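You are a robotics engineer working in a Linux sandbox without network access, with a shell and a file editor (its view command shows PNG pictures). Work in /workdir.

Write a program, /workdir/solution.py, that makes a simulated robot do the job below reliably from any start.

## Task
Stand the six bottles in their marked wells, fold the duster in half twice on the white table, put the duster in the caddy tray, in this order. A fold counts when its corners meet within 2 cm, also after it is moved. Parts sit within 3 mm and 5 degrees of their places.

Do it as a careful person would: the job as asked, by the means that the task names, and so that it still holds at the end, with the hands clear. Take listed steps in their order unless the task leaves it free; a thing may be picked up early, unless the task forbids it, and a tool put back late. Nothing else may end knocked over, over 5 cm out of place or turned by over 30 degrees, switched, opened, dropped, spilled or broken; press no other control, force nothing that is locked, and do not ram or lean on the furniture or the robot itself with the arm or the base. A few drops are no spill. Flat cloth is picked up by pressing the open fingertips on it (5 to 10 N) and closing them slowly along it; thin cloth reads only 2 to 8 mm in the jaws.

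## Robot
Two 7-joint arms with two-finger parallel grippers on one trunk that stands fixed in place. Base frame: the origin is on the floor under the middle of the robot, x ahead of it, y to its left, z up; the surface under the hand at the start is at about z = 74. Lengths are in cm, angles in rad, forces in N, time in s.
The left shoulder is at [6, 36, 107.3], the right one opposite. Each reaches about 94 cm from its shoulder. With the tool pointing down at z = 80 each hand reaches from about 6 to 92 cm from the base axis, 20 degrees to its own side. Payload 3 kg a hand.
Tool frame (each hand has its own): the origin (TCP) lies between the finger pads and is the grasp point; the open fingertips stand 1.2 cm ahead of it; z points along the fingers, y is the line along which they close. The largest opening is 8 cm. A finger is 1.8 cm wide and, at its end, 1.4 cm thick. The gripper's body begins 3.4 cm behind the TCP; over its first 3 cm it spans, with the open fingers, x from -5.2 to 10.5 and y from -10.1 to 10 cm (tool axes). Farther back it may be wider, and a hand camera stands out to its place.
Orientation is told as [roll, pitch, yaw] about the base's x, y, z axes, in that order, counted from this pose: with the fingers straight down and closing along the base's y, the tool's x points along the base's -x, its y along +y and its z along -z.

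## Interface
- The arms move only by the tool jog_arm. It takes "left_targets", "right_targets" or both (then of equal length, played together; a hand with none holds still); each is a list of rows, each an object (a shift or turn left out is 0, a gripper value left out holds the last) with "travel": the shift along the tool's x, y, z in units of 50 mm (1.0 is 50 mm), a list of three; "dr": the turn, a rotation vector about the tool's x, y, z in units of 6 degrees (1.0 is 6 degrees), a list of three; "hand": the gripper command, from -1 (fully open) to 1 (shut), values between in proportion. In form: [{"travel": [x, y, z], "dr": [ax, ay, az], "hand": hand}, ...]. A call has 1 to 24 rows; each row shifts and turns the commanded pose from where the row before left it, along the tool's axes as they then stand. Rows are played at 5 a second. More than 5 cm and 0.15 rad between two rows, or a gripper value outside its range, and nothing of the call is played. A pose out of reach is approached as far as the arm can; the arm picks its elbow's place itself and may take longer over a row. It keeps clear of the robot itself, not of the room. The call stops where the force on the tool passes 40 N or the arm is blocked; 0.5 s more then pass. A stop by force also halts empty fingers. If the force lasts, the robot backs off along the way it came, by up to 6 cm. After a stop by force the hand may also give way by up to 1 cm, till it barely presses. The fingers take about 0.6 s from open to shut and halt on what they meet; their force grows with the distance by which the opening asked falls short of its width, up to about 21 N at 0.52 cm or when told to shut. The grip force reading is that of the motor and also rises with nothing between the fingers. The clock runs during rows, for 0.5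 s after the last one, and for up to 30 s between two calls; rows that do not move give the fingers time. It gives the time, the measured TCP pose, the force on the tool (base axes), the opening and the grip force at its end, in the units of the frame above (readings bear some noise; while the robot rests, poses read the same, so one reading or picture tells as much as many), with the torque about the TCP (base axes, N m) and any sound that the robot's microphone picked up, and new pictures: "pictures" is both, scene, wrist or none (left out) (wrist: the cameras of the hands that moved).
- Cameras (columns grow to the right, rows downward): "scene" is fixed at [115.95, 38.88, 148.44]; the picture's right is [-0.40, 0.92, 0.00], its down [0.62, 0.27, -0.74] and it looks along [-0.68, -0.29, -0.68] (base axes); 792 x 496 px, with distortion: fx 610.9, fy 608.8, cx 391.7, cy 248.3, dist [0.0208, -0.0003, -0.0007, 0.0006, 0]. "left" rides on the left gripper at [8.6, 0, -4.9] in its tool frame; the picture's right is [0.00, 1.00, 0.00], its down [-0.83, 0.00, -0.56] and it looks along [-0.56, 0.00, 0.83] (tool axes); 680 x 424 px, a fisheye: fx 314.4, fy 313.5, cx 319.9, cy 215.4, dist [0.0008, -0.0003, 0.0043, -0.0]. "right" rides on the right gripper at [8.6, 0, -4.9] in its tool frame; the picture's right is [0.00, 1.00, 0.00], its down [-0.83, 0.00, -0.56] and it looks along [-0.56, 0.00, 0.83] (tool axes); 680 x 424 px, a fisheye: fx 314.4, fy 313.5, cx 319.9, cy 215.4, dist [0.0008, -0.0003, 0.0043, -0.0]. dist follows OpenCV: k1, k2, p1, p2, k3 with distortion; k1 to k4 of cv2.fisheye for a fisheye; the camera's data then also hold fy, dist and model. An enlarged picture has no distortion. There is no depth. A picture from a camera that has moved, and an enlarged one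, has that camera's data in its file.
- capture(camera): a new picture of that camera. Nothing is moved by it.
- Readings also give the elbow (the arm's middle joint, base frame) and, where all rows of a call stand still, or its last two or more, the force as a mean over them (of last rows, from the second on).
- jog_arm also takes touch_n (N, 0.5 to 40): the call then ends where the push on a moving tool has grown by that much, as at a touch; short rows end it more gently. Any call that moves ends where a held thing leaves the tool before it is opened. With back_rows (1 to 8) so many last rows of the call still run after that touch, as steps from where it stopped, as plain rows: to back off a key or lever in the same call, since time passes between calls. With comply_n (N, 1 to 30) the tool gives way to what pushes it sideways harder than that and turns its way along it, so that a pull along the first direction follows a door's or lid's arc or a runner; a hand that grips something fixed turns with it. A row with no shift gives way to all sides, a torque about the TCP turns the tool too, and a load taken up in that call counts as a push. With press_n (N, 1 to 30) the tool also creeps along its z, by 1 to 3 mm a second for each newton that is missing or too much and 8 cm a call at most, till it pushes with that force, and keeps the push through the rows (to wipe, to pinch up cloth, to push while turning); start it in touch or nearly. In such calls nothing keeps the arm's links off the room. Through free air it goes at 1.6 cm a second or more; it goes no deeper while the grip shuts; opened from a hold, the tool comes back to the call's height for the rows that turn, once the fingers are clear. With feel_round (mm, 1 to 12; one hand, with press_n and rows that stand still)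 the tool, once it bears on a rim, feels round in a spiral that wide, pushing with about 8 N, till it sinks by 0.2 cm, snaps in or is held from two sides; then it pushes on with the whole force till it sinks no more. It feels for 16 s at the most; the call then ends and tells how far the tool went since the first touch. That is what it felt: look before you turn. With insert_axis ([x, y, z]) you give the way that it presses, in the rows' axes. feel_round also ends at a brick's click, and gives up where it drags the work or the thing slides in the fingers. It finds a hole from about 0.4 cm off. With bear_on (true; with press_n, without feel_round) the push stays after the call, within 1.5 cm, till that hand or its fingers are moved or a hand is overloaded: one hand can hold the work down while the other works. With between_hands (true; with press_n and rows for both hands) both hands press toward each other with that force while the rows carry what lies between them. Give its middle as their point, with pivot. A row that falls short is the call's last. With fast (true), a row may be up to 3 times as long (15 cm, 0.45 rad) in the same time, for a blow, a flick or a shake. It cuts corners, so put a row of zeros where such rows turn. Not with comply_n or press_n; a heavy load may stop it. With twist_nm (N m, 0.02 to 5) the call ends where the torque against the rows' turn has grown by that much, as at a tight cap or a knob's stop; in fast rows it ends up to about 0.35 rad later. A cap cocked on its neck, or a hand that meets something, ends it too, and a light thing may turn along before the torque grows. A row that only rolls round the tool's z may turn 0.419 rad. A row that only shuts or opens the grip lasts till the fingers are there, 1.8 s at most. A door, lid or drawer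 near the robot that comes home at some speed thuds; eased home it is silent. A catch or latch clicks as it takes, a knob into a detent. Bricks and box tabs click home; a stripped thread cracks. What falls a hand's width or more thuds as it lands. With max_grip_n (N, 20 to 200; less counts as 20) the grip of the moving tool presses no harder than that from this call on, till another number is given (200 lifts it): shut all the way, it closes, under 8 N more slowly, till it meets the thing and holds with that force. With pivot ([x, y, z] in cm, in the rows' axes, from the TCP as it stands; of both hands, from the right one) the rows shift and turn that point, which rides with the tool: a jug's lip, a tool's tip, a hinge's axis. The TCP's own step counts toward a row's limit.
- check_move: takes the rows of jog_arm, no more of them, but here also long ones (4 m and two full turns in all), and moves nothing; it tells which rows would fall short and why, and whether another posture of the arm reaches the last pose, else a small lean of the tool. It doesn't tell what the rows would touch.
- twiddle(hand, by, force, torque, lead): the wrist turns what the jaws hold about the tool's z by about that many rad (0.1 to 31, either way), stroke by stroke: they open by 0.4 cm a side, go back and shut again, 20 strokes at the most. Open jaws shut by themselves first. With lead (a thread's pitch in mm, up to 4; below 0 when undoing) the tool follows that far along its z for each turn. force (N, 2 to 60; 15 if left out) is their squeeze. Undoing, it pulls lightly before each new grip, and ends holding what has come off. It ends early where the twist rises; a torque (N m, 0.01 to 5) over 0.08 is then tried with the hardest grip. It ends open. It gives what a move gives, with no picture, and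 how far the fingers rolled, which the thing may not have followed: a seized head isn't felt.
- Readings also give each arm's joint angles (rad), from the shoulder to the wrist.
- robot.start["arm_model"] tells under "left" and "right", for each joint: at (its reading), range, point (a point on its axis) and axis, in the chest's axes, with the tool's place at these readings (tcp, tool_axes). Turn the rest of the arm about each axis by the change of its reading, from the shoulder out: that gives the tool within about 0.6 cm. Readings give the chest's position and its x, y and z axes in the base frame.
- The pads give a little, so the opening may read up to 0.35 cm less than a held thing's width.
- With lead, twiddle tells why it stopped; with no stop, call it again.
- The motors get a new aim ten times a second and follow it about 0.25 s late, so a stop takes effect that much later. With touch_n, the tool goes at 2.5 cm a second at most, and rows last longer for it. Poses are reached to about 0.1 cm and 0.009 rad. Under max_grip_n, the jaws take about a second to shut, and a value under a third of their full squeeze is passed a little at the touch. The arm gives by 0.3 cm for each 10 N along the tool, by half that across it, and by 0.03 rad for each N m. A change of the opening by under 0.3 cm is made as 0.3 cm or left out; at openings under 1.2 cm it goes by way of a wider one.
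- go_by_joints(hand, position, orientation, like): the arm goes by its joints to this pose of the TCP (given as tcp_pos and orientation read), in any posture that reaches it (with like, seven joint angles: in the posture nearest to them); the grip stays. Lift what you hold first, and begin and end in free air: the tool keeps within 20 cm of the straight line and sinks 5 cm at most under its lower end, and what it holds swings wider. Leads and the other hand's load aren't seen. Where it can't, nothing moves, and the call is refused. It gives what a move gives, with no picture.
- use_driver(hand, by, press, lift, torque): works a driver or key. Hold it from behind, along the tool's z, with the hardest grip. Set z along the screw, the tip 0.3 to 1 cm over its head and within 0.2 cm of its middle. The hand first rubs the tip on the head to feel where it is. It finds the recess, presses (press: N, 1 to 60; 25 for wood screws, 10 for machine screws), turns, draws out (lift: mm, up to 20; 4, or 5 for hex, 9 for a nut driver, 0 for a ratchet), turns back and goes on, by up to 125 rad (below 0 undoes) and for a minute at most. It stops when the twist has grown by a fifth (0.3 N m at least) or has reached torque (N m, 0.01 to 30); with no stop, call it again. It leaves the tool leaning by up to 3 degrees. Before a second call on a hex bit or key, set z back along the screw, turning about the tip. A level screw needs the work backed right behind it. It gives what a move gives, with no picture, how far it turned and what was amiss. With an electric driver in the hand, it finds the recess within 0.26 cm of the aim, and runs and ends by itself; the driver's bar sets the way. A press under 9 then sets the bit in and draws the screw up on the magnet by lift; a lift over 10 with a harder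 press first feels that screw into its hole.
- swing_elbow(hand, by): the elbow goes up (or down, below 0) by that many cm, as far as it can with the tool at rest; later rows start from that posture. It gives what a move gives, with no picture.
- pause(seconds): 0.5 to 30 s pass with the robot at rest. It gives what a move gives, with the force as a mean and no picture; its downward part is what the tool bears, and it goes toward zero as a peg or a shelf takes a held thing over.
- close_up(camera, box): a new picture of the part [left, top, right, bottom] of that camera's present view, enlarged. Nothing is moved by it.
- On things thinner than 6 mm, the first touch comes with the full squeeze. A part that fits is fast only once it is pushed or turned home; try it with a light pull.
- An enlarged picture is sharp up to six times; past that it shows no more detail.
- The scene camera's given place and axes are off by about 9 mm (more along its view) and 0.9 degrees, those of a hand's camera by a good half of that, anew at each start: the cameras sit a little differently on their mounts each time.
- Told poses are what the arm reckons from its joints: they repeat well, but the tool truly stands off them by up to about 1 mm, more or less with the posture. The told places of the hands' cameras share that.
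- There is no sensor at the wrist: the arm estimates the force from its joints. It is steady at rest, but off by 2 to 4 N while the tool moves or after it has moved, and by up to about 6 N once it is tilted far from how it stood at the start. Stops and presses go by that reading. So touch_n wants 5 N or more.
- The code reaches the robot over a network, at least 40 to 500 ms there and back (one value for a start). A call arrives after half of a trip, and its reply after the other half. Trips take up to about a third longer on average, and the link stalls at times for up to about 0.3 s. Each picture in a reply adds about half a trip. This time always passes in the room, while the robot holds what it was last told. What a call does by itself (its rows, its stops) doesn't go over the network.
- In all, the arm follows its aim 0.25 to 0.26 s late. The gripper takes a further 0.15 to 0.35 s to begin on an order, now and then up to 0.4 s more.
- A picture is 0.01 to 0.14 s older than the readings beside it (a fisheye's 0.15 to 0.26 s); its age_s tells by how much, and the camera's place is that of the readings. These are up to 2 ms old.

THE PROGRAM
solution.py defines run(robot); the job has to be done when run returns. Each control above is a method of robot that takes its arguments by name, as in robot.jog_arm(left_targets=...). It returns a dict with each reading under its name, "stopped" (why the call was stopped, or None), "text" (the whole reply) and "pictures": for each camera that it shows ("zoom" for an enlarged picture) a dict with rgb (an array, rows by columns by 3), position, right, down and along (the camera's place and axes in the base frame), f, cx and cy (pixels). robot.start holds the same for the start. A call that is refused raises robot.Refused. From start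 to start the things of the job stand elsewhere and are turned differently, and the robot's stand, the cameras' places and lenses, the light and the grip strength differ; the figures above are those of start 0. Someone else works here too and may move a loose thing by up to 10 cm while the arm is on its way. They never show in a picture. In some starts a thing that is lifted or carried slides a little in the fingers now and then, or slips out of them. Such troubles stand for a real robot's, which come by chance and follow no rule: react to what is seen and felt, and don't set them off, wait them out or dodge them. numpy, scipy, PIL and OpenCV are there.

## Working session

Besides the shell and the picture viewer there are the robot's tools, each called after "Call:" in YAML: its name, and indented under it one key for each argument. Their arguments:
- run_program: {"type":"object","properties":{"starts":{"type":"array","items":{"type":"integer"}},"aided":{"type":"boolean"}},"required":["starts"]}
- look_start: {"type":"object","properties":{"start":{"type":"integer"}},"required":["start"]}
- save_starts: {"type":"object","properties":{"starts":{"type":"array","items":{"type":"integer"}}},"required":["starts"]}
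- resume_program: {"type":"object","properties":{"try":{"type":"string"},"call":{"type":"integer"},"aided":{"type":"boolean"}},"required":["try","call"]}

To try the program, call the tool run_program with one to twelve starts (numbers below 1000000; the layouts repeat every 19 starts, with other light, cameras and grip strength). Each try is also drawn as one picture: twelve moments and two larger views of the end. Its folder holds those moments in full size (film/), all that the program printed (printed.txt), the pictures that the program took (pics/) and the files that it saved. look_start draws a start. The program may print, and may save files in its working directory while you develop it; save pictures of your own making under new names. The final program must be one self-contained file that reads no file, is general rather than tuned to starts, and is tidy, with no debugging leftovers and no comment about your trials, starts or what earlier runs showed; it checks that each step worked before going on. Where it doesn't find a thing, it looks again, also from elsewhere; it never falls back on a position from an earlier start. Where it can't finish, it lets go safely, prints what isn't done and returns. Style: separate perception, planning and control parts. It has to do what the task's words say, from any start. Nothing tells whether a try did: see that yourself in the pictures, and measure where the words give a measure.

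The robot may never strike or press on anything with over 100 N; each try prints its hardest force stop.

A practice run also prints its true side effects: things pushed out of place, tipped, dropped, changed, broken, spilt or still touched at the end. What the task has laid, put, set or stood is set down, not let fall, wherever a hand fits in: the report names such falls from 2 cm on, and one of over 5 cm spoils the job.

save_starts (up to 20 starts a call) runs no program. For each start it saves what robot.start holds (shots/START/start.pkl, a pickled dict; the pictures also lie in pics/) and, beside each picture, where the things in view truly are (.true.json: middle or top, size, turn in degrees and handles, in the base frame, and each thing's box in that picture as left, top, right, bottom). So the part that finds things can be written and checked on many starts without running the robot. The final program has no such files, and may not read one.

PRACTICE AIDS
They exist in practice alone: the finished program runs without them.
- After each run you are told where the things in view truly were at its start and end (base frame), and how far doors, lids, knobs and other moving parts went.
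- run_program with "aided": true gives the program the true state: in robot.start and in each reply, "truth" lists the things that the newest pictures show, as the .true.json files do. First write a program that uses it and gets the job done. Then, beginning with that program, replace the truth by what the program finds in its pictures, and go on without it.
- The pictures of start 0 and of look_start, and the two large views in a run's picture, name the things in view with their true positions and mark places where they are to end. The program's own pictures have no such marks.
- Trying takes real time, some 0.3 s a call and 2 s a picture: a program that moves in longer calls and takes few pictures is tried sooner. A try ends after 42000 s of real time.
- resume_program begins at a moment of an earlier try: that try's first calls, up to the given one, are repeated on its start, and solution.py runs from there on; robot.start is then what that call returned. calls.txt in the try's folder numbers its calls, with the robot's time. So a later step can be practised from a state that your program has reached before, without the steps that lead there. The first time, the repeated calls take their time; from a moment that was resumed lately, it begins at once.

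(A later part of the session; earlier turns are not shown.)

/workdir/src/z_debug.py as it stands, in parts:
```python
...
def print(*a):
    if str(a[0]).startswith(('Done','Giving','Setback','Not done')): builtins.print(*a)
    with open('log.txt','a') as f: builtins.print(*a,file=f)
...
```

Call:
run_program:
  starts: [511940,945989,778245,764863,682344,612613,361534,940148,473339]
  aided: false

```text
start 511940: the program ran to its end; ended at 410 s after 215 calls; force stops 0; side effects: none; picture: runs/054_start511940/film.png
truly, at the start (base frame, cm): wood oil bottle middle [55.6, 29.2, 78.3], turned 72.0 degrees; door cleaner bottle middle [72.0, 29.0, 78.3], turned -169.0 degrees; navy paint bottle middle [44.2, 25.7, 77.8], turned -12.0 degrees; grey paint bottle middle [89.3, 27.2, 77.8], turned 58.0 degrees; cherry stain bottle middle [56.8, 23.4, 78.0], turned 85.0 degrees; wood glue bottle middle [49.7, 28.7, 78.3], turned -158.0 degrees; duster middle [69.8, 4.2, 74.1], its own corners [[83.3, 19.9, 74.1], [54.1, 17.8, 74.2], [56.1, -11.8, 74.1], [85.7, -9.6, 74.2]], 100% lying open; white table top [84.0, -1.0, 74.0], turned -180.0 degrees; caddy tray top [39.5, 5.8, 74.6], turned -180.0 degrees; leaflet middle [54.6, -23.9, 87.3], turned 179.0 degrees; care caddy middle [39.5, 8.3, 75.5], turned -180.0 degrees; paint sample block middle [95.7, 0.5, 74.9], turned -87.0 degrees
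truly, at the end (base frame, cm): wood oil bottle middle [49.6, 18.8, 78.9], turned 79.0 degrees; door cleaner bottle middle [45.2, 18.9, 78.9], turned -168.0 degrees; navy paint bottle middle [40.9, 18.9, 78.4], turned 107.0 degrees; grey paint bottle middle [36.8, 18.9, 78.4], turned 51.0 degrees; cherry stain bottle middle [32.7, 18.9, 78.6], turned 116.0 degrees; wood glue bottle middle [28.8, 18.9, 78.9], turned -172.0 degrees; duster middle [39.0, 5.8, 75.0], its own corners [[46.3, 12.5, 75.1], [46.2, 12.3, 75.3], [45.5, 13.0, 74.7], [45.9, 12.9, 74.8]], 26% lying open; white table top [84.0, -1.0, 74.0], turned -180.0 degrees; caddy tray top [39.5, 5.9, 74.6], turned 180.0 degrees; leaflet middle [54.6, -23.9, 87.3], turned 179.0 degrees; care caddy middle [39.5, 8.3, 75.5], turned 180.0 degrees
truly, parts that move: brown mailer right inner wall turns from 90 (shut) to 0 (open) degrees: 0 at the start, 0 to 0 on the way, 0 at the end; brown mailer right wall top turns from 90 (shut) to 0 (open) degrees: 0 at the start, 0 to 0 on the way, 0 at the end; brown mailer right front ear turns from 90 (shut) to 0 (open) degrees: -0 at the start, -0 to -0 on the way, -0 at the end; brown mailer right outer wall turns from 90 (shut) to 0 (open) degrees: -0 at the start, -0 to -0 on the way, -0 at the end; brown mailer right back ear turns from 90 (shut) to 0 (open) degrees: 0 at the start, 0 to 0 on the way, 0 at the end; brown mailer front wall turns from 90 (shut) to 0 (open) degrees: 0 at the start, 0 to 0 on the way, 0 at the end; brown mailer right lid wing turns from 90 (shut) to 0 (open) degrees: 0 at the start, 0 to 0 on the way, 0 at the end
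Setback: the hand lost what it held
Done: the bottles stand in their wells and the folded duster lies in the tray.

start 945989: the program ran to its end; ended at 335 s after 172 calls; force stops 0; side effects: none; picture: runs/054_start945989/film.png
truly, at the start (base frame, cm): wood oil bottle middle [57.8, 17.4, 78.3], turned 126.0 degrees; door cleaner bottle middle [65.8, 17.5, 78.3], turned -20.0 degrees; navy paint bottle middle [41.2, 16.2, 77.8], turned 62.0 degrees; grey paint bottle middle [76.6, 19.5, 77.8], turned 154.0 degrees; cherry stain bottle middle [77.3, 14.8, 78.0], turned 15.0 degrees; wood glue bottle middle [49.1, 18.0, 78.3], turned -162.0 degrees; duster middle [75.6, -7.0, 74.1], its own corners [[89.8, 8.2, 74.1], [60.5, 7.3, 74.2], [61.2, -22.3, 74.6], [91.0, -21.4, 74.2]], 100% lying open; white table top [84.0, -11.0, 74.0], turned -180.0 degrees; caddy tray top [39.5, -4.1, 74.6], turned -180.0 degrees; leaflet middle [49.2, -32.7, 87.3], turned -177.0 degrees; care caddy middle [39.5, -1.7, 75.5], turned -180.0 degrees
truly, at the end (base frame, cm): wood oil bottle middle [49.6, 8.8, 78.9], turned 125.0 degrees; door cleaner bottle middle [45.0, 8.7, 78.9], turned -20.0 degrees; navy paint bottle middle [40.7, 8.8, 78.4], turned 62.0 degrees; grey paint bottle middle [36.6, 8.8, 78.4], turned 155.0 degrees; cherry stain bottle middle [32.6, 8.7, 78.6], turned 46.0 degrees; wood glue bottle middle [28.7, 8.8, 78.9], turned -162.0 degrees; duster middle [40.3, -4.4, 75.0], its own corners [[47.9, 2.5, 75.1], [47.8, 2.0, 75.4], [47.0, 2.2, 74.7], [47.9, 2.3, 74.9]], 26% lying open; white table top [84.0, -11.0, 74.0], turned -180.0 degrees; caddy tray top [39.5, -4.1, 74.6], turned -180.0 degrees; leaflet middle [49.2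, -32.7, 87.3], turned -177.0 degrees
truly, parts that move: brown mailer right inner wall turns from 90 (shut) to 0 (open) degrees: 0 at the start, 0 to 0 on the way, 0 at the end; brown mailer right wall top turns from 90 (shut) to 0 (open) degrees: 0 at the start, 0 to 0 on the way, 0 at the end; brown mailer right front ear turns from 90 (shut) to 0 (open) degrees: -0 at the start, -0 to -0 on the way, -0 at the end; brown mailer right outer wall turns from 90 (shut) to 0 (open) degrees: -0 at the start, -0 to -0 on the way, -0 at the end; brown mailer right back ear turns from 90 (shut) to 0 (open) degrees: 0 at the start, 0 to 0 on the way, 0 at the end; brown mailer right lid wing turns from 90 (shut) to 0 (open) degrees: 0 at the start, 0 to 0 on the way, 0 at the end; brown mailer front wall turns from 90 (shut) to 0 (open) degrees: 0 at the start, 0 to 0 on the way, 0 at the end
Done: the bottles stand in their wells and the folded duster lies in the tray.

start 778245: the program ran to its end; ended at 386 s after 190 calls; force stops 0; side effects: none; picture: runs/054_start778245/film.png
truly, at the start (base frame, cm): wood oil bottle middle [63.3, 29.2, 78.3], turned 92.0 degrees; door cleaner bottle middle [70.6, 33.0, 78.3], turned 158.0 degrees; navy paint bottle middle [42.2, 33.4, 77.8], turned 171.0 degrees; grey paint bottle middle [88.7, 34.4, 77.8], turned -22.0 degrees; cherry stain bottle middle [33.5, 34.9, 78.0], turned -100.0 degrees; wood glue bottle middle [48.9, 30.4, 78.3], turned 173.0 degrees; duster middle [74.5, 8.6, 74.1], its own corners [[89.1, 23.3, 74.1], [59.8, 23.3, 74.2], [59.6, -6.4, 74.1], [89.4, -6.3, 74.2]], 100% lying open; white table top [84.0, 4.0, 74.0], turned -180.0 degrees; caddy tray top [39.5, 10.9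, 74.6], turned -180.0 degrees; leaflet middle [51.2, -18.7, 87.3], turned 179.0 degrees; care caddy middle [39.5, 13.3, 75.5], turned -180.0 degrees
truly, at the end (base frame, cm): wood oil bottle middle [49.6, 23.9, 78.9], turned 92.0 degrees; door cleaner bottle middle [45.0, 23.9, 78.9], turned 158.0 degrees; navy paint bottle middle [40.8, 23.9, 78.4], turned -174.0 degrees; grey paint bottle middle [36.6, 23.9, 78.4], turned -21.0 degrees; cherry stain bottle middle [32.6, 23.9, 78.6], turned -101.0 degrees; wood glue bottle middle [28.8, 23.8, 78.9], turned 143.0 degrees; duster middle [39.1, 10.9, 75.0], its own corners [[46.6, 17.9, 75.0], [46.5, 17.6, 75.3], [45.8, 17.6, 74.7], [46.4, 17.4, 74.8]], 26% lying open; white table top [84.0, 4.0, 74.0], turned -180.0 degrees; caddy tray top [39.5, 10.9, 74.6], turned -180.0 degrees; leaflet middle [51.2, -18.7, 87.3], turned 179.0 degrees; care caddy middle [39.5, 13.3, 75.5], turned -180.0 degrees
truly, parts that move: brown mailer right inner wall turns from 90 (shut) to 0 (open) degrees: 0 at the start, 0 to 0 on the way, 0 at the end; brown mailer right wall top turns from 90 (shut) to 0 (open) degrees: 0 at the start, 0 to 0 on the way, 0 at the end; brown mailer right front ear turns from 90 (shut) to 0 (open) degrees: -0 at the start, -0 to -0 on the way, -0 at the end; brown mailer right outer wall turns from 90 (shut) to 0 (open) degrees: -0 at the start, -0 to -0 on the way, -0 at the end; brown mailer right back ear turns from 90 (shut) to 0 (open) degrees: 0 at the start, 0 to 0 on the way, 0 at the end; brown mailer front wall turns from 90 (shut) to 0 (open) degrees: 0 at the start, 0 to 0 on the way, 0 at the end; brown mailer right lid wing turns from 90 (shut) to 0 (open) degrees: 0 at the start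, 0 to 0 on the way, 0 at the end
Done: the bottles stand in their wells and the folded duster lies in the tray.

start 764863: the program ran to its end; ended at 373 s after 188 calls; force stops 0; side effects: none; picture: runs/054_start764863/film.png
truly, at the start (base frame, cm): wood oil bottle middle [35.3, 22.8, 78.3], turned -145.0 degrees; door cleaner bottle middle [89.7, 25.3, 78.3], turned -65.0 degrees; navy paint bottle middle [66.8, 18.6, 77.8], turned 5.0 degrees; grey paint bottle middle [76.2, 18.9, 77.8], turned 108.0 degrees; cherry stain bottle middle [60.0, 20.0, 78.0], turned -67.0 degrees; wood glue bottle middle [47.2, 23.8, 78.3], turned -175.0 degrees; duster middle [71.3, -0.2, 74.1], its own corners [[83.2, 16.7, 74.1], [54.4, 11.8, 74.2], [59.2, -17.5, 74.1], [88.5, -12.4, 74.2]], 100% lying open; white table top [84.0, -6.0, 74.0], turned -180.0 degrees; caddy tray top [39.5, 0.8, 74.6], turned -180.0 degrees; leaflet middle [57.0, -27.1, 87.3], turned 175.0 degrees; paint sample block middle [95.7, -4.5, 74.9], turned -87.0 degrees; care caddy middle [39.5, 3.3, 75.5], turned -180.0 degrees
truly, at the end (base frame, cm): wood oil bottle middle [49.6, 13.9, 78.9], turned -70.0 degrees; door cleaner bottle middle [45.0, 13.8, 78.9], turned -65.0 degrees; navy paint bottle middle [40.8, 13.9, 78.4], turned 5.0 degrees; grey paint bottle middle [36.7, 13.9, 78.4], turned 104.0 degrees; cherry stain bottle middle [32.6, 13.8, 78.6], turned -66.0 degrees; wood glue bottle middle [28.8, 13.9, 78.9], turned -174.0 degrees; duster middle [39.1, 1.1, 75.0], its own corners [[46.6, 7.9, 75.0], [46.4, 7.8, 75.3], [45.8, 7.9, 74.7], [46.7, 7.5, 74.8]], 26% lying open; white table top [84.0, -6.0, 74.0], turned -180.0 degrees; caddy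 tray top [39.5, 0.9, 74.6], turned 180.0 degrees; leaflet middle [57.0, -27.1, 87.3], turned 175.0 degrees; care caddy middle [39.5, 3.3, 75.5], turned 180.0 degrees
truly, parts that move: brown mailer right inner wall turns from 90 (shut) to 0 (open) degrees: 0 at the start, 0 to 0 on the way, 0 at the end; brown mailer right wall top turns from 90 (shut) to 0 (open) degrees: 0 at the start, 0 to 0 on the way, 0 at the end; brown mailer right front ear turns from 90 (shut) to 0 (open) degrees: -0 at the start, -0 to -0 on the way, -0 at the end; brown mailer right outer wall turns from 90 (shut) to 0 (open) degrees: -0 at the start, -0 to -0 on the way, -0 at the end; brown mailer right back ear turns from 90 (shut) to 0 (open) degrees: 0 at the start, 0 to 0 on the way, 0 at the end; brown mailer front wall turns from 90 (shut) to 0 (open) degrees: 0 at the start, 0 to 0 on the way, 0 at the end; brown mailer right lid wing turns from 90 (shut) to 0 (open) degrees: 0 at the start, 0 to 0 on the way, 0 at the end
Done: the bottles stand in their wells and the folded duster lies in the tray.

start 682344: the program ran to its end; ended at 403 s after 202 calls; force stops 0; side effects: none; picture: runs/054_start682344/film.png
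truly, at the start (base frame, cm): wood oil bottle middle [71.4, 15.7, 78.3], turned 26.0 degrees; door cleaner bottle middle [88.6, 4.6, 78.3], turned -74.0 degrees; navy paint bottle middle [29.8, 15.8, 77.8], turned -5.0 degrees; grey paint bottle middle [83.3, 19.5, 77.8], turned -73.0 degrees; cherry stain bottle middle [65.8, 19.7, 78.0], turned 34.0 degrees; wood glue bottle middle [43.6, 15.7, 78.3], turned -173.0 degrees; duster middle [72.0, -5.6, 74.1], its own corners [[87.6, 7.7, 74.9], [58.8, 10.4, 74.2], [55.8, -19.1, 74.1], [85.4, -21.8, 74.2]], 100% lying open; white table top [84.0, -11.0, 74.0], turned -180.0 degrees; caddy tray top [39.5, -4.1, 74.6], turned -180.0 degrees; leaflet middle [47.9, -31.9, 87.3], turned -178.0 degrees; care caddy middle [39.5, -1.7, 75.5], turned -180.0 degrees; paint sample block middle [95.7, -9.5, 74.9], turned -87.0 degrees
truly, at the end (base frame, cm): wood oil bottle middle [49.7, 8.8, 78.9], turned 34.0 degrees; door cleaner bottle middle [45.0, 8.8, 78.9], turned -79.0 degrees; navy paint bottle middle [40.7, 8.8, 78.4], turned -6.0 degrees; grey paint bottle middle [36.7, 8.8, 78.4], turned 46.0 degrees; cherry stain bottle middle [32.6, 8.9, 78.6], turned 34.0 degrees; wood glue bottle middle [28.7, 8.8, 78.9], turned -172.0 degrees; duster middle [39.3, -4.5, 75.0], its own corners [[47.0, 2.3, 74.9], [46.9, 2.1, 75.1], [46.0, 2.1, 74.7], [46.8, 1.9, 74.8]], 26% lying open; white table top [84.0, -11.0, 74.0], turned -180.0 degrees; caddy tray top [39.5, -4.1, 74.6], turned -180.0 degrees; leaflet middle [47.9, -31.9, 87.3], turned -178.0 degrees
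truly, parts that move: brown mailer right inner wall turns from 90 (shut) to 0 (open) degrees: 0 at the start, 0 to 0 on the way, 0 at the end; brown mailer right wall top turns from 90 (shut) to 0 (open) degrees: 0 at the start, 0 to 0 on the way, 0 at the end; brown mailer right front ear turns from 90 (shut) to 0 (open) degrees: -0 at the start, -0 to -0 on the way, -0 at the end; brown mailer right outer wall turns from 90 (shut) to 0 (open) degrees: -0 at the start, -0 to -0 on the way, -0 at the end; brown mailer right back ear turns from 90 (shut) to 0 (open) degrees: 0 at the start, 0 to 0 on the way, 0 at the end; brown mailer front wall turns from 90 (shut) to 0 (open) degrees: 0 at the start, 0 to 0 on the way, 0 at the end; brown mailer right lid wing turns from 90 (shut) to 0 (open) degrees: 0 at the start, 0 to 0 on the way, 0 at the end
Setback: the cleaner bottle does not go into its well
Done: the bottles stand in their wells and the folded duster lies in the tray.

start 612613: the program ran to its end; ended at 337 s after 171 calls; force stops 0; side effects: none; picture: runs/054_start612613/film.png
truly, at the start (base frame, cm): wood oil bottle middle [55.5, 15.2, 78.3], turned 144.0 degrees; door cleaner bottle middle [69.9, 11.8, 78.3], turned 178.0 degrees; navy paint bottle middle [44.4, 13.8, 77.8], turned 106.0 degrees; grey paint bottle middle [81.7, 12.7, 77.8], turned -19.0 degrees; cherry stain bottle middle [57.4, 9.0, 78.0], turned 132.0 degrees; wood glue bottle middle [48.9, 14.4, 78.3], turned -177.0 degrees; duster middle [72.5, -10.7, 74.1], its own corners [[85.7, 5.3, 74.1], [56.6, 2.6, 74.2], [59.0, -27.0, 74.1], [88.7, -24.2, 74.2]], 100% lying open; white table top [84.0, -16.0, 74.0], turned -180.0 degrees; caddy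 tray top [39.5, -9.1, 74.6], turned -180.0 degrees; leaflet middle [53.7, -37.7, 87.3], turned -176.0 degrees; care caddy middle [39.5, -6.7, 75.5], turned -180.0 degrees
truly, at the end (base frame, cm): wood oil bottle middle [49.6, 3.9, 78.9], turned 145.0 degrees; door cleaner bottle middle [45.0, 3.8, 78.9], turned 178.0 degrees; navy paint bottle middle [40.8, 3.8, 78.4], turned 106.0 degrees; grey paint bottle middle [36.7, 3.8, 78.4], turned 102.0 degrees; cherry stain bottle middle [32.6, 3.7, 78.6], turned 146.0 degrees; wood glue bottle middle [28.7, 3.7, 78.9], turned -176.0 degrees; duster middle [40.0, -9.6, 75.0], its own corners [[47.7, -3.1, 75.0], [47.5, -3.3, 75.3], [46.9, -3.0, 74.7], [47.8, -3.1, 74.8]], 26% lying open; white table top [84.0, -16.0, 74.0], turned -180.0 degrees; caddy tray top [39.5, -9.1, 74.6], turned -180.0 degrees; leaflet middle [53.7, -37.7, 87.3], turned -176.0 degrees
truly, parts that move: brown mailer right inner wall turns from 90 (shut) to 0 (open) degrees: 0 at the start, 0 to 0 on the way, 0 at the end; brown mailer right wall top turns from 90 (shut) to 0 (open) degrees: 0 at the start, 0 to 0 on the way, 0 at the end; brown mailer right front ear turns from 90 (shut) to 0 (open) degrees: -0 at the start, -0 to -0 on the way, -0 at the end; brown mailer right outer wall turns from 90 (shut) to 0 (open) degrees: -0 at the start, -0 to -0 on the way, -0 at the end; brown mailer right back ear turns from 90 (shut) to 0 (open) degrees: 0 at the start, 0 to 0 on the way, 0 at the end; brown mailer right lid wing turns from 90 (shut) to 0 (open) degrees: 0 at the start, 0 to 0 on the way, 0 at the end
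Done: the bottles stand in their wells and the folded duster lies in the tray.

start 361534: the program ran to its end; ended at 398 s after 171 calls; force stops 0; side effects: none; picture: runs/054_start361534/film.png
truly, at the start (base frame, cm): wood oil bottle middle [55.1, 11.8, 78.3], turned 169.0 degrees; door cleaner bottle middle [71.2, 9.2, 78.3], turned 178.0 degrees; navy paint bottle middle [61.3, 14.3, 77.8], turned -178.0 degrees; grey paint bottle middle [68.6, 15.0, 77.8], turned 154.0 degrees; cherry stain bottle middle [79.2, 8.7, 78.0], turned -19.0 degrees; wood glue bottle middle [40.9, 11.7, 78.3], turned -173.0 degrees; duster middle [72.1, -10.5, 74.1], its own corners [[87.3, 3.6, 74.1], [58.0, 4.8, 74.2], [56.6, -24.9, 74.1], [86.4, -26.0, 74.2]], 100% lying open; white table top [84.0, -16.0, 74.0], turned -180.0 degrees; caddy tray top [39.5, -9.1, 74.6], turned -180.0 degrees; leaflet middle [61.0, -38.9, 87.3], turned 178.0 degrees; care caddy middle [39.5, -6.7, 75.5], turned -180.0 degrees
truly, at the end (base frame, cm): wood oil bottle middle [49.6, 3.8, 78.9], turned 169.0 degrees; door cleaner bottle middle [45.1, 3.8, 78.9], turned 178.0 degrees; navy paint bottle middle [40.8, 3.9, 78.4], turned 169.0 degrees; grey paint bottle middle [36.7, 3.8, 78.4], turned 154.0 degrees; cherry stain bottle middle [32.6, 3.8, 78.6], turned -79.0 degrees; wood glue bottle middle [28.7, 3.9, 78.9], turned -172.0 degrees; duster middle [38.9, -9.2, 74.9], its own corners [[46.2, -2.4, 75.1], [46.1, -2.6, 75.3], [45.4, -1.8, 74.7], [46.0, -2.2, 74.8]], 27% lying open; white table top [84.0, -16.0, 74.0], turned -180.0 degrees; caddy tray top [39.5, -9.1, 74.6], turned -180.0 degrees; leaflet middle [61.0, -38.9, 87.3], turned 178.0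 degrees
truly, parts that move: brown mailer right inner wall turns from 90 (shut) to 0 (open) degrees: 0 at the start, 0 to 0 on the way, 0 at the end; brown mailer right wall top turns from 90 (shut) to 0 (open) degrees: 0 at the start, 0 to 0 on the way, 0 at the end; brown mailer right front ear turns from 90 (shut) to 0 (open) degrees: -0 at the start, -0 to -0 on the way, -0 at the end; brown mailer right outer wall turns from 90 (shut) to 0 (open) degrees: -0 at the start, -0 to -0 on the way, -0 at the end; brown mailer right back ear turns from 90 (shut) to 0 (open) degrees: 0 at the start, 0 to 0 on the way, 0 at the end; brown mailer right lid wing turns from 90 (shut) to 0 (open) degrees: 0 at the start, 0 to 0 on the way, 0 at the end
Done: the bottles stand in their wells and the folded duster lies in the tray.

start 940148: the program ran to its end; ended at 340 s after 173 calls; force stops 0; side effects: none; picture: runs/054_start940148/film.png
truly, at the start (base frame, cm): wood oil bottle middle [68.9, 19.7, 78.3], turned 131.0 degrees; door cleaner bottle middle [57.7, 18.7, 78.3], turned 81.0 degrees; navy paint bottle middle [34.9, 24.3, 77.8], turned 104.0 degrees; grey paint bottle middle [83.5, 20.8, 77.8], turned 9.0 degrees; cherry stain bottle middle [75.0, 22.4, 78.0], turned 157.0 degrees; wood glue bottle middle [52.5, 24.0, 78.3], turned -169.0 degrees; duster middle [69.3, -2.3, 74.1], its own corners [[83.7, 12.6, 74.1], [54.4, 12.1, 74.2], [54.7, -17.7, 74.1], [84.5, -17.0, 74.2]], 100% lying open; white table top [84.0, -6.0, 74.0], turned -180.0 degrees; caddy tray top [39.5, 0.9, 74.6], turned -180.0 degrees; leaflet middle [53.1, -27.9, 87.3], turned -176.0 degrees; care caddy middle [39.5, 3.3, 75.5], turned -180.0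 degrees
truly, at the end (base frame, cm): wood oil bottle middle [49.6, 13.8, 78.9], turned 131.0 degrees; door cleaner bottle middle [45.0, 13.8, 78.9], turned 80.0 degrees; navy paint bottle middle [40.7, 13.8, 78.4], turned 103.0 degrees; grey paint bottle middle [36.6, 13.8, 78.4], turned 10.0 degrees; cherry stain bottle middle [32.6, 13.7, 78.6], turned 157.0 degrees; wood glue bottle middle [28.7, 13.8, 78.9], turned -169.0 degrees; duster middle [39.0, 0.8, 75.0], its own corners [[46.4, 7.8, 75.0], [46.3, 7.5, 75.4], [45.3, 8.1, 74.7], [46.0, 7.7, 74.8]], 25% lying open; white table top [84.0, -6.0, 74.0], turned -180.0 degrees; caddy tray top [39.5, 0.9, 74.6], turned -180.0 degrees; leaflet middle [53.1, -27.9, 87.3], turned -176.0 degrees; care caddy middle [39.5, 3.3, 75.5], turned -180.0 degrees
truly, parts that move: brown mailer right inner wall turns from 90 (shut) to 0 (open) degrees: 0 at the start, 0 to 0 on the way, 0 at the end; brown mailer right wall top turns from 90 (shut) to 0 (open) degrees: 0 at the start, 0 to 0 on the way, 0 at the end; brown mailer right front ear turns from 90 (shut) to 0 (open) degrees: -0 at the start, -0 to -0 on the way, -0 at the end; brown mailer right outer wall turns from 90 (shut) to 0 (open) degrees: -0 at the start, -0 to -0 on the way, -0 at the end; brown mailer right back ear turns from 90 (shut) to 0 (open) degrees: 0 at the start, 0 to 0 on the way, 0 at the end; brown mailer front wall turns from 90 (shut) to 0 (open) degrees: 0 at the start, 0 to 0 on the way, 0 at the end; brown mailer right lid wing turns from 90 (shut) to 0 (open) degrees: 0 at the start, 0 to 0 on the way, 0 at the end
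Done: the bottles stand in their wells and the folded duster lies in the tray.

start 473339: the program ran to its end; ended at 449 s after 215 calls; force stops 0; side effects: none; picture: runs/054_start473339/film.png
truly, at the start (base frame, cm): wood oil bottle middle [56.6, 15.1, 78.3], turned -170.0 degrees; door cleaner bottle middle [75.6, 9.4, 78.3], turned 102.0 degrees; navy paint bottle middle [40.8, 13.0, 77.8], turned 106.0 degrees; grey paint bottle middle [88.4, 8.9, 77.8], turned 64.0 degrees; cherry stain bottle middle [61.9, 11.5, 78.0], turned -32.0 degrees; wood glue bottle middle [49.0, 10.0, 78.3], turned 178.0 degrees; duster middle [73.0, -10.3, 74.1], its own corners [[89.1, 2.8, 74.1], [60.0, 5.9, 74.2], [56.6, -23.6, 74.1], [86.2, -26.7, 74.2]], 100% lying open; white table top [84.0, -16.0, 74.0], turned -180.0 degrees; caddy tray top [39.5, -9.1, 74.6], turned -180.0 degrees; leaflet middle [55.9, -39.7, 87.3], turned -179.0 degrees; care caddy middle [39.5, -6.7, 75.5], turned -180.0 degrees
truly, at the end (base frame, cm): wood oil bottle middle [49.5, 3.8, 78.9], turned -169.0 degrees; door cleaner bottle middle [44.9, 3.8, 78.9], turned 101.0 degrees; navy paint bottle middle [40.7, 3.8, 78.4], turned 105.0 degrees; grey paint bottle middle [36.6, 3.8, 78.4], turned 63.0 degrees; cherry stain bottle middle [32.5, 3.8, 78.6], turned -34.0 degrees; wood glue bottle middle [28.7, 3.7, 78.9], turned 178.0 degrees; duster middle [39.0, -9.4, 75.0], its own corners [[46.5, -2.6, 75.1], [46.3, -2.8, 75.3], [45.5, -2.1, 74.7], [45.9, -2.6, 74.9]], 26% lying open; white table top [84.0, -16.0, 74.0], turned -180.0 degrees; caddy tray top [39.4, -9.1, 74.6], turned -180.0 degrees; leaflet middle [55.9, -39.7, 87.3], turned -179.0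 degrees
truly, parts that move: brown mailer right inner wall turns from 90 (shut) to 0 (open) degrees: 0 at the start, 0 to 0 on the way, 0 at the end; brown mailer right wall top turns from 90 (shut) to 0 (open) degrees: 0 at the start, 0 to 0 on the way, 0 at the end; brown mailer right front ear turns from 90 (shut) to 0 (open) degrees: -0 at the start, -0 to -0 on the way, -0 at the end; brown mailer right outer wall turns from 90 (shut) to 0 (open) degrees: -0 at the start, -0 to -0 on the way, -0 at the end; brown mailer right back ear turns from 90 (shut) to 0 (open) degrees: 0 at the start, 0 to 0 on the way, 0 at the end; brown mailer front wall turns from 90 (shut) to 0 (open) degrees: 0 at the start, 0 to 0 on the way, 0 at the end; brown mailer right lid wing turns from 90 (shut) to 0 (open) degrees: 0 at the start, 0 to 0 on the way, 0 at the end
Setback: the oil bottle is not properly in the fingers
Done: the bottles stand in their wells and the folded duster lies in the tray.
```

```bash
cd /workdir && md5sum solution.py && python - <<'EOF'
import numpy as np
C={362055:[[46.6,8.0,75.0],[46.5,7.8,75.2],[46.0,7.8,74.7],[46.7,7.4,74.8]],305648:[[46.4,8.0,75.0],[46.2,7.9,75.2],[45.7,7.8,74.7],[46.4,7.5,74.8]],
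699493:[[46.8,7.5,75.0],[46.6,7.3,75.3],[45.9,7.5,74.7],[46.5,7.5,74.9]],284585:[[46.1,13.1,75.0],[45.8,13.0,75.3],[45.6,13.0,74.7],[46.1,12.8,74.8]],
941482:[[46.4,7.8,75.0],[46.1,7.6,75.4],[45.8,7.5,74.7],[46.1,7.6,74.9]],454443:[[46.6,8.0,75.0],[46.5,7.9,75.2],[45.8,7.7,74.7],[46.4,7.5,74.8]],
483980:[[46.8,-2.2,75.0],[46.6,-2.4,75.3],[46.0,-2.7,74.7],[46.6,-2.8,74.8]],507553:[[47.5,6.5,75.1],[47.4,6.3,75.3],[46.1,7.5,74.7],[47.0,6.9,74.9]],
577201:[[46.5,7.7,75.0],[46.4,7.6,75.3],[45.5,7.3,74.7],[46.4,7.0,74.8]],551273:[[47.0,3.4,74.9],[46.8,3.4,75.2],[45.6,3.6,74.7],[47.1,2.5,74.7]],
511940:[[46.3,12.5,75.1],[46.2,12.3,75.3],[45.5,13.0,74.7],[45.9,12.9,74.8]],945989:[[47.9,2.5,75.1],[47.8,2.0,75.4],[47.0,2.2,74.7],[47.9,2.3,74.9]],
778245:[[46.6,17.9,75.0],[46.5,17.6,75.3],[45.8,17.6,74.7],[46.4,17.4,74.8]],764863:[[46.6,7.9,75.0],[46.4,7.8,75.3],[45.8,7.9,74.7],[46.7,7.5,74.8]],
682344:[[47.0,2.3,74.9],[46.9,2.1,75.1],[46.0,2.1,74.7],[46.8,1.9,74.8]],612613:[[47.7,-3.1,75.0],[47.5,-3.3,75.3],[46.9,-3.0,74.7],[47.8,-3.1,74.8]],
361534:[[46.2,-2.4,75.1],[46.1,-2.6,75.3],[45.4,-1.8,74.7],[46.0,-2.2,74.8]],940148:[[46.4,7.8,75.0],[46.3,7.5,75.4],[45.3,8.1,74.7],[46.0,7.7,74.8]],
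473339:[[46.5,-2.6,75.1],[46.3,-2.8,75.3],[45.5,-2.1,74.7],[45.9,-2.6,74.9]]}
print({k:round(float(np.linalg.norm(np.array(c)[:,None]-np.array(c),axis=-1).max()),2) for k,c in C.items()})
import cv2
ims=[cv2.imread(f'runs/{r}/film.png')[:600] for r in ('049_start941482','054_start511940','054_start682344','054_start473339')]
cv2.imwrite('tmp/a.png',np.vstack(ims[:2])); cv2.imwrite('tmp/b.png',np.vstack(ims[2:]))
EOF
for r in 049_start941482 054_start511940 054_start682344 054_start473339; do echo $r; cat runs/$r/printed.txt; ls runs/$r/pics | grep left.png | cut -c1-3 | tr '\n' ' '; echo; done
```

```text
aad41ed95b1d62253d59a44aa2f1e6cb  solution.py
{362055: 0.81, 305648: 0.79, 699493: 0.95, 284585: 0.63, 941482: 0.77, 454443: 0.91, 483980: 0.99, 507553: 1.87, 577201: 1.12, 551273: 1.86, 511940: 1.16, 945989: 1.08, 778245: 0.92, 764863: 0.99, 682344: 1.04, 612613: 0.91, 361534: 1.22, 940148: 1.36, 473339: 1.22}
049_start941482
Setback: the hand lost what it held
Done: the bottles stand in their wells and the folded duster lies in the tray.
000 005 007 010 013 015 019 021 024 027 032 036 047 052 057 068 073 077 088 093 097 108 112 116 127 131 136 145 150 157 159 161 163 166 168 170 174 176 178 197 200 202 221 226 229 239 241 245 259 269 271 273 279 281 296 298 
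054_start511940
Setback: the hand lost what it held
Done: the bottles stand in their wells and the folded duster lies in the tray.
000 005 007 010 013 015 019 021 024 027 032 036 047 052 058 070 073 075 078 083 087 097 102 106 116 121 124 135 139 143 153 158 162 171 176 179 193 195 199 213 222 224 226 232 234 250 252 
054_start682344
Setback: the cleaner bottle does not go into its well
Done: the bottles stand in their wells and the folded duster lies in the tray.
000 005 007 010 013 015 018 021 023 026 032 036 047 052 056 068 073 077 088 093 097 108 113 117 127 132 137 147 152 155 164 167 169 171 173 176 178 180 182 187 201 210 212 214 219 222 237 239 
054_start473339
Setback: the oil bottle is not properly in the fingers
Done: the bottles stand in their wells and the folded duster lies in the tray.
000 005 007 010 013 015 019 021 024 027 032 036 048 053 057 068 073 077 088 093 097 101 111 113 116 118 123 127 141 145 149 159 164 168 177 182 185 195 198 202 215 223 226 228 233 235 251 253 
```

View /workdir/tmp/a.png

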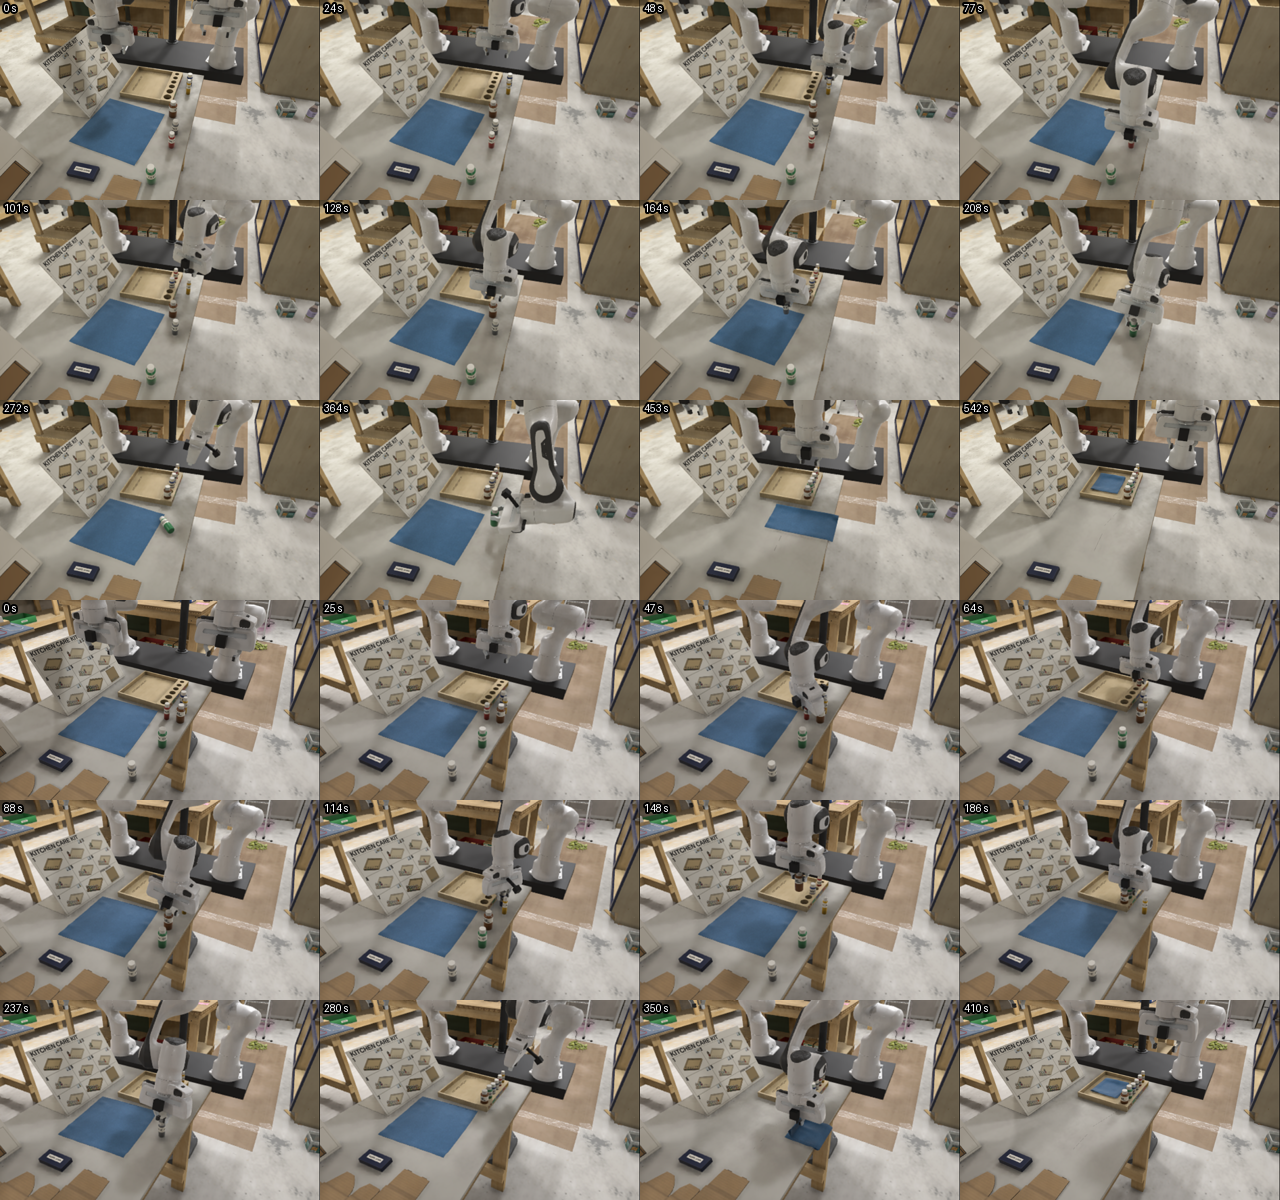

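View /workdir/tmp/b.png

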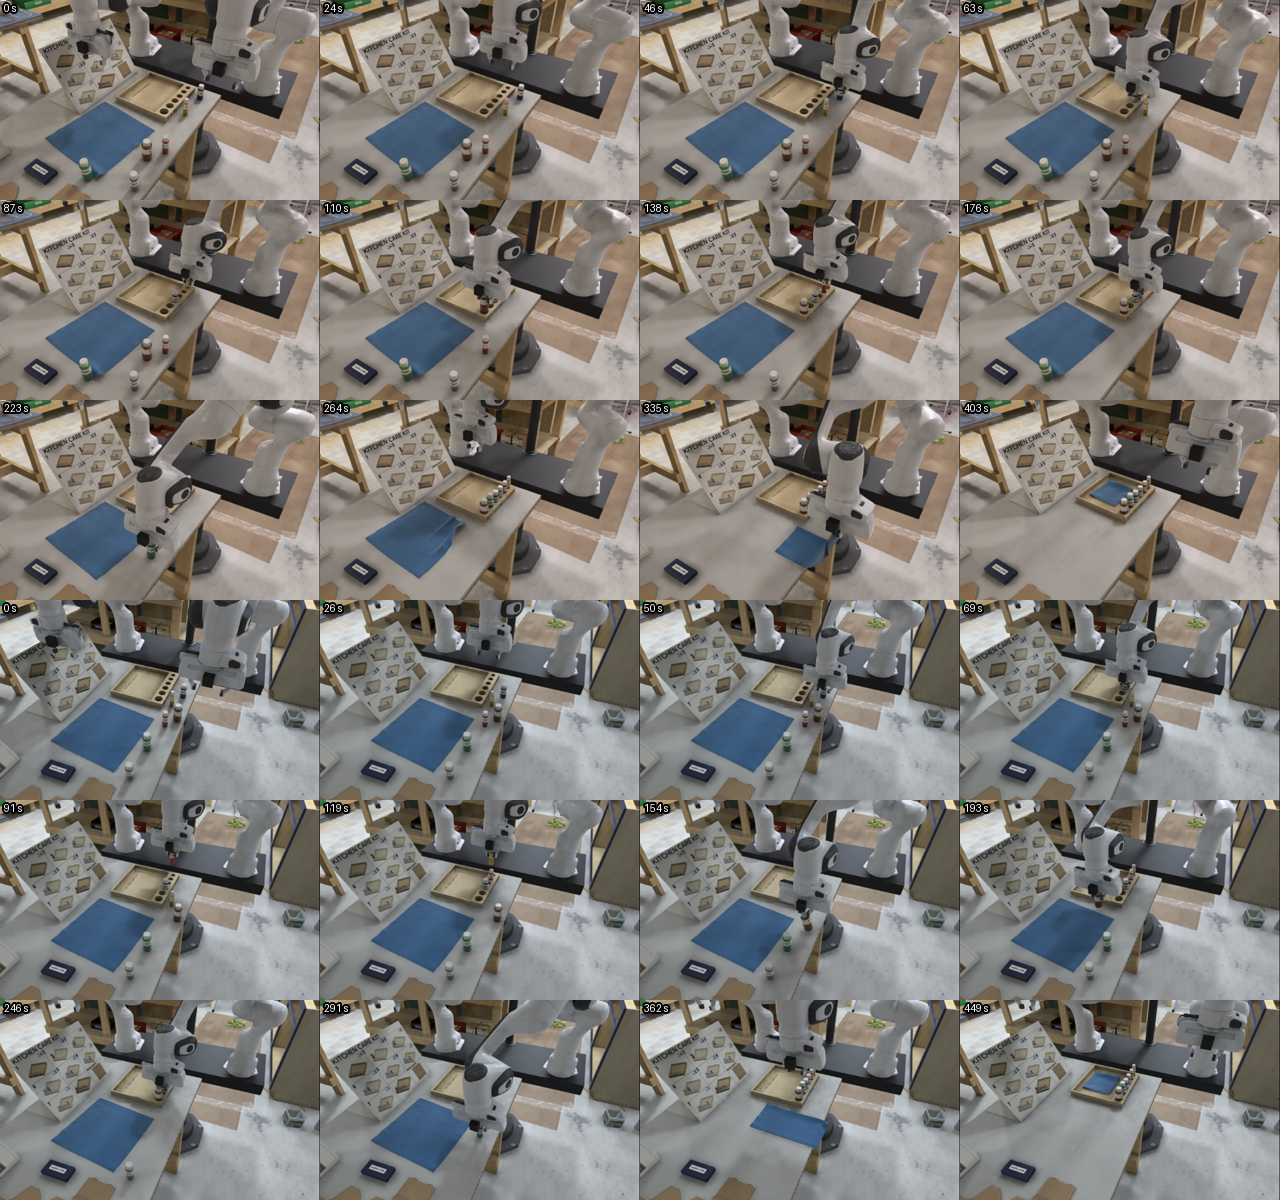

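```bash
cd /workdir && md5sum solution.py tmp/final_candidate.py && python3 -m py_compile solution.py && echo compiled && wc -l solution.py && grep -nE "open\(|pickle|truth|imwrite|np\.save|np\.load|\.save\(" solution.py; echo "grep exit: $?"
```

```text
aad41ed95b1d62253d59a44aa2f1e6cb  solution.py
aad41ed95b1d62253d59a44aa2f1e6cb  tmp/final_candidate.py
compiled
1651 solution.py
grep exit: 1
```

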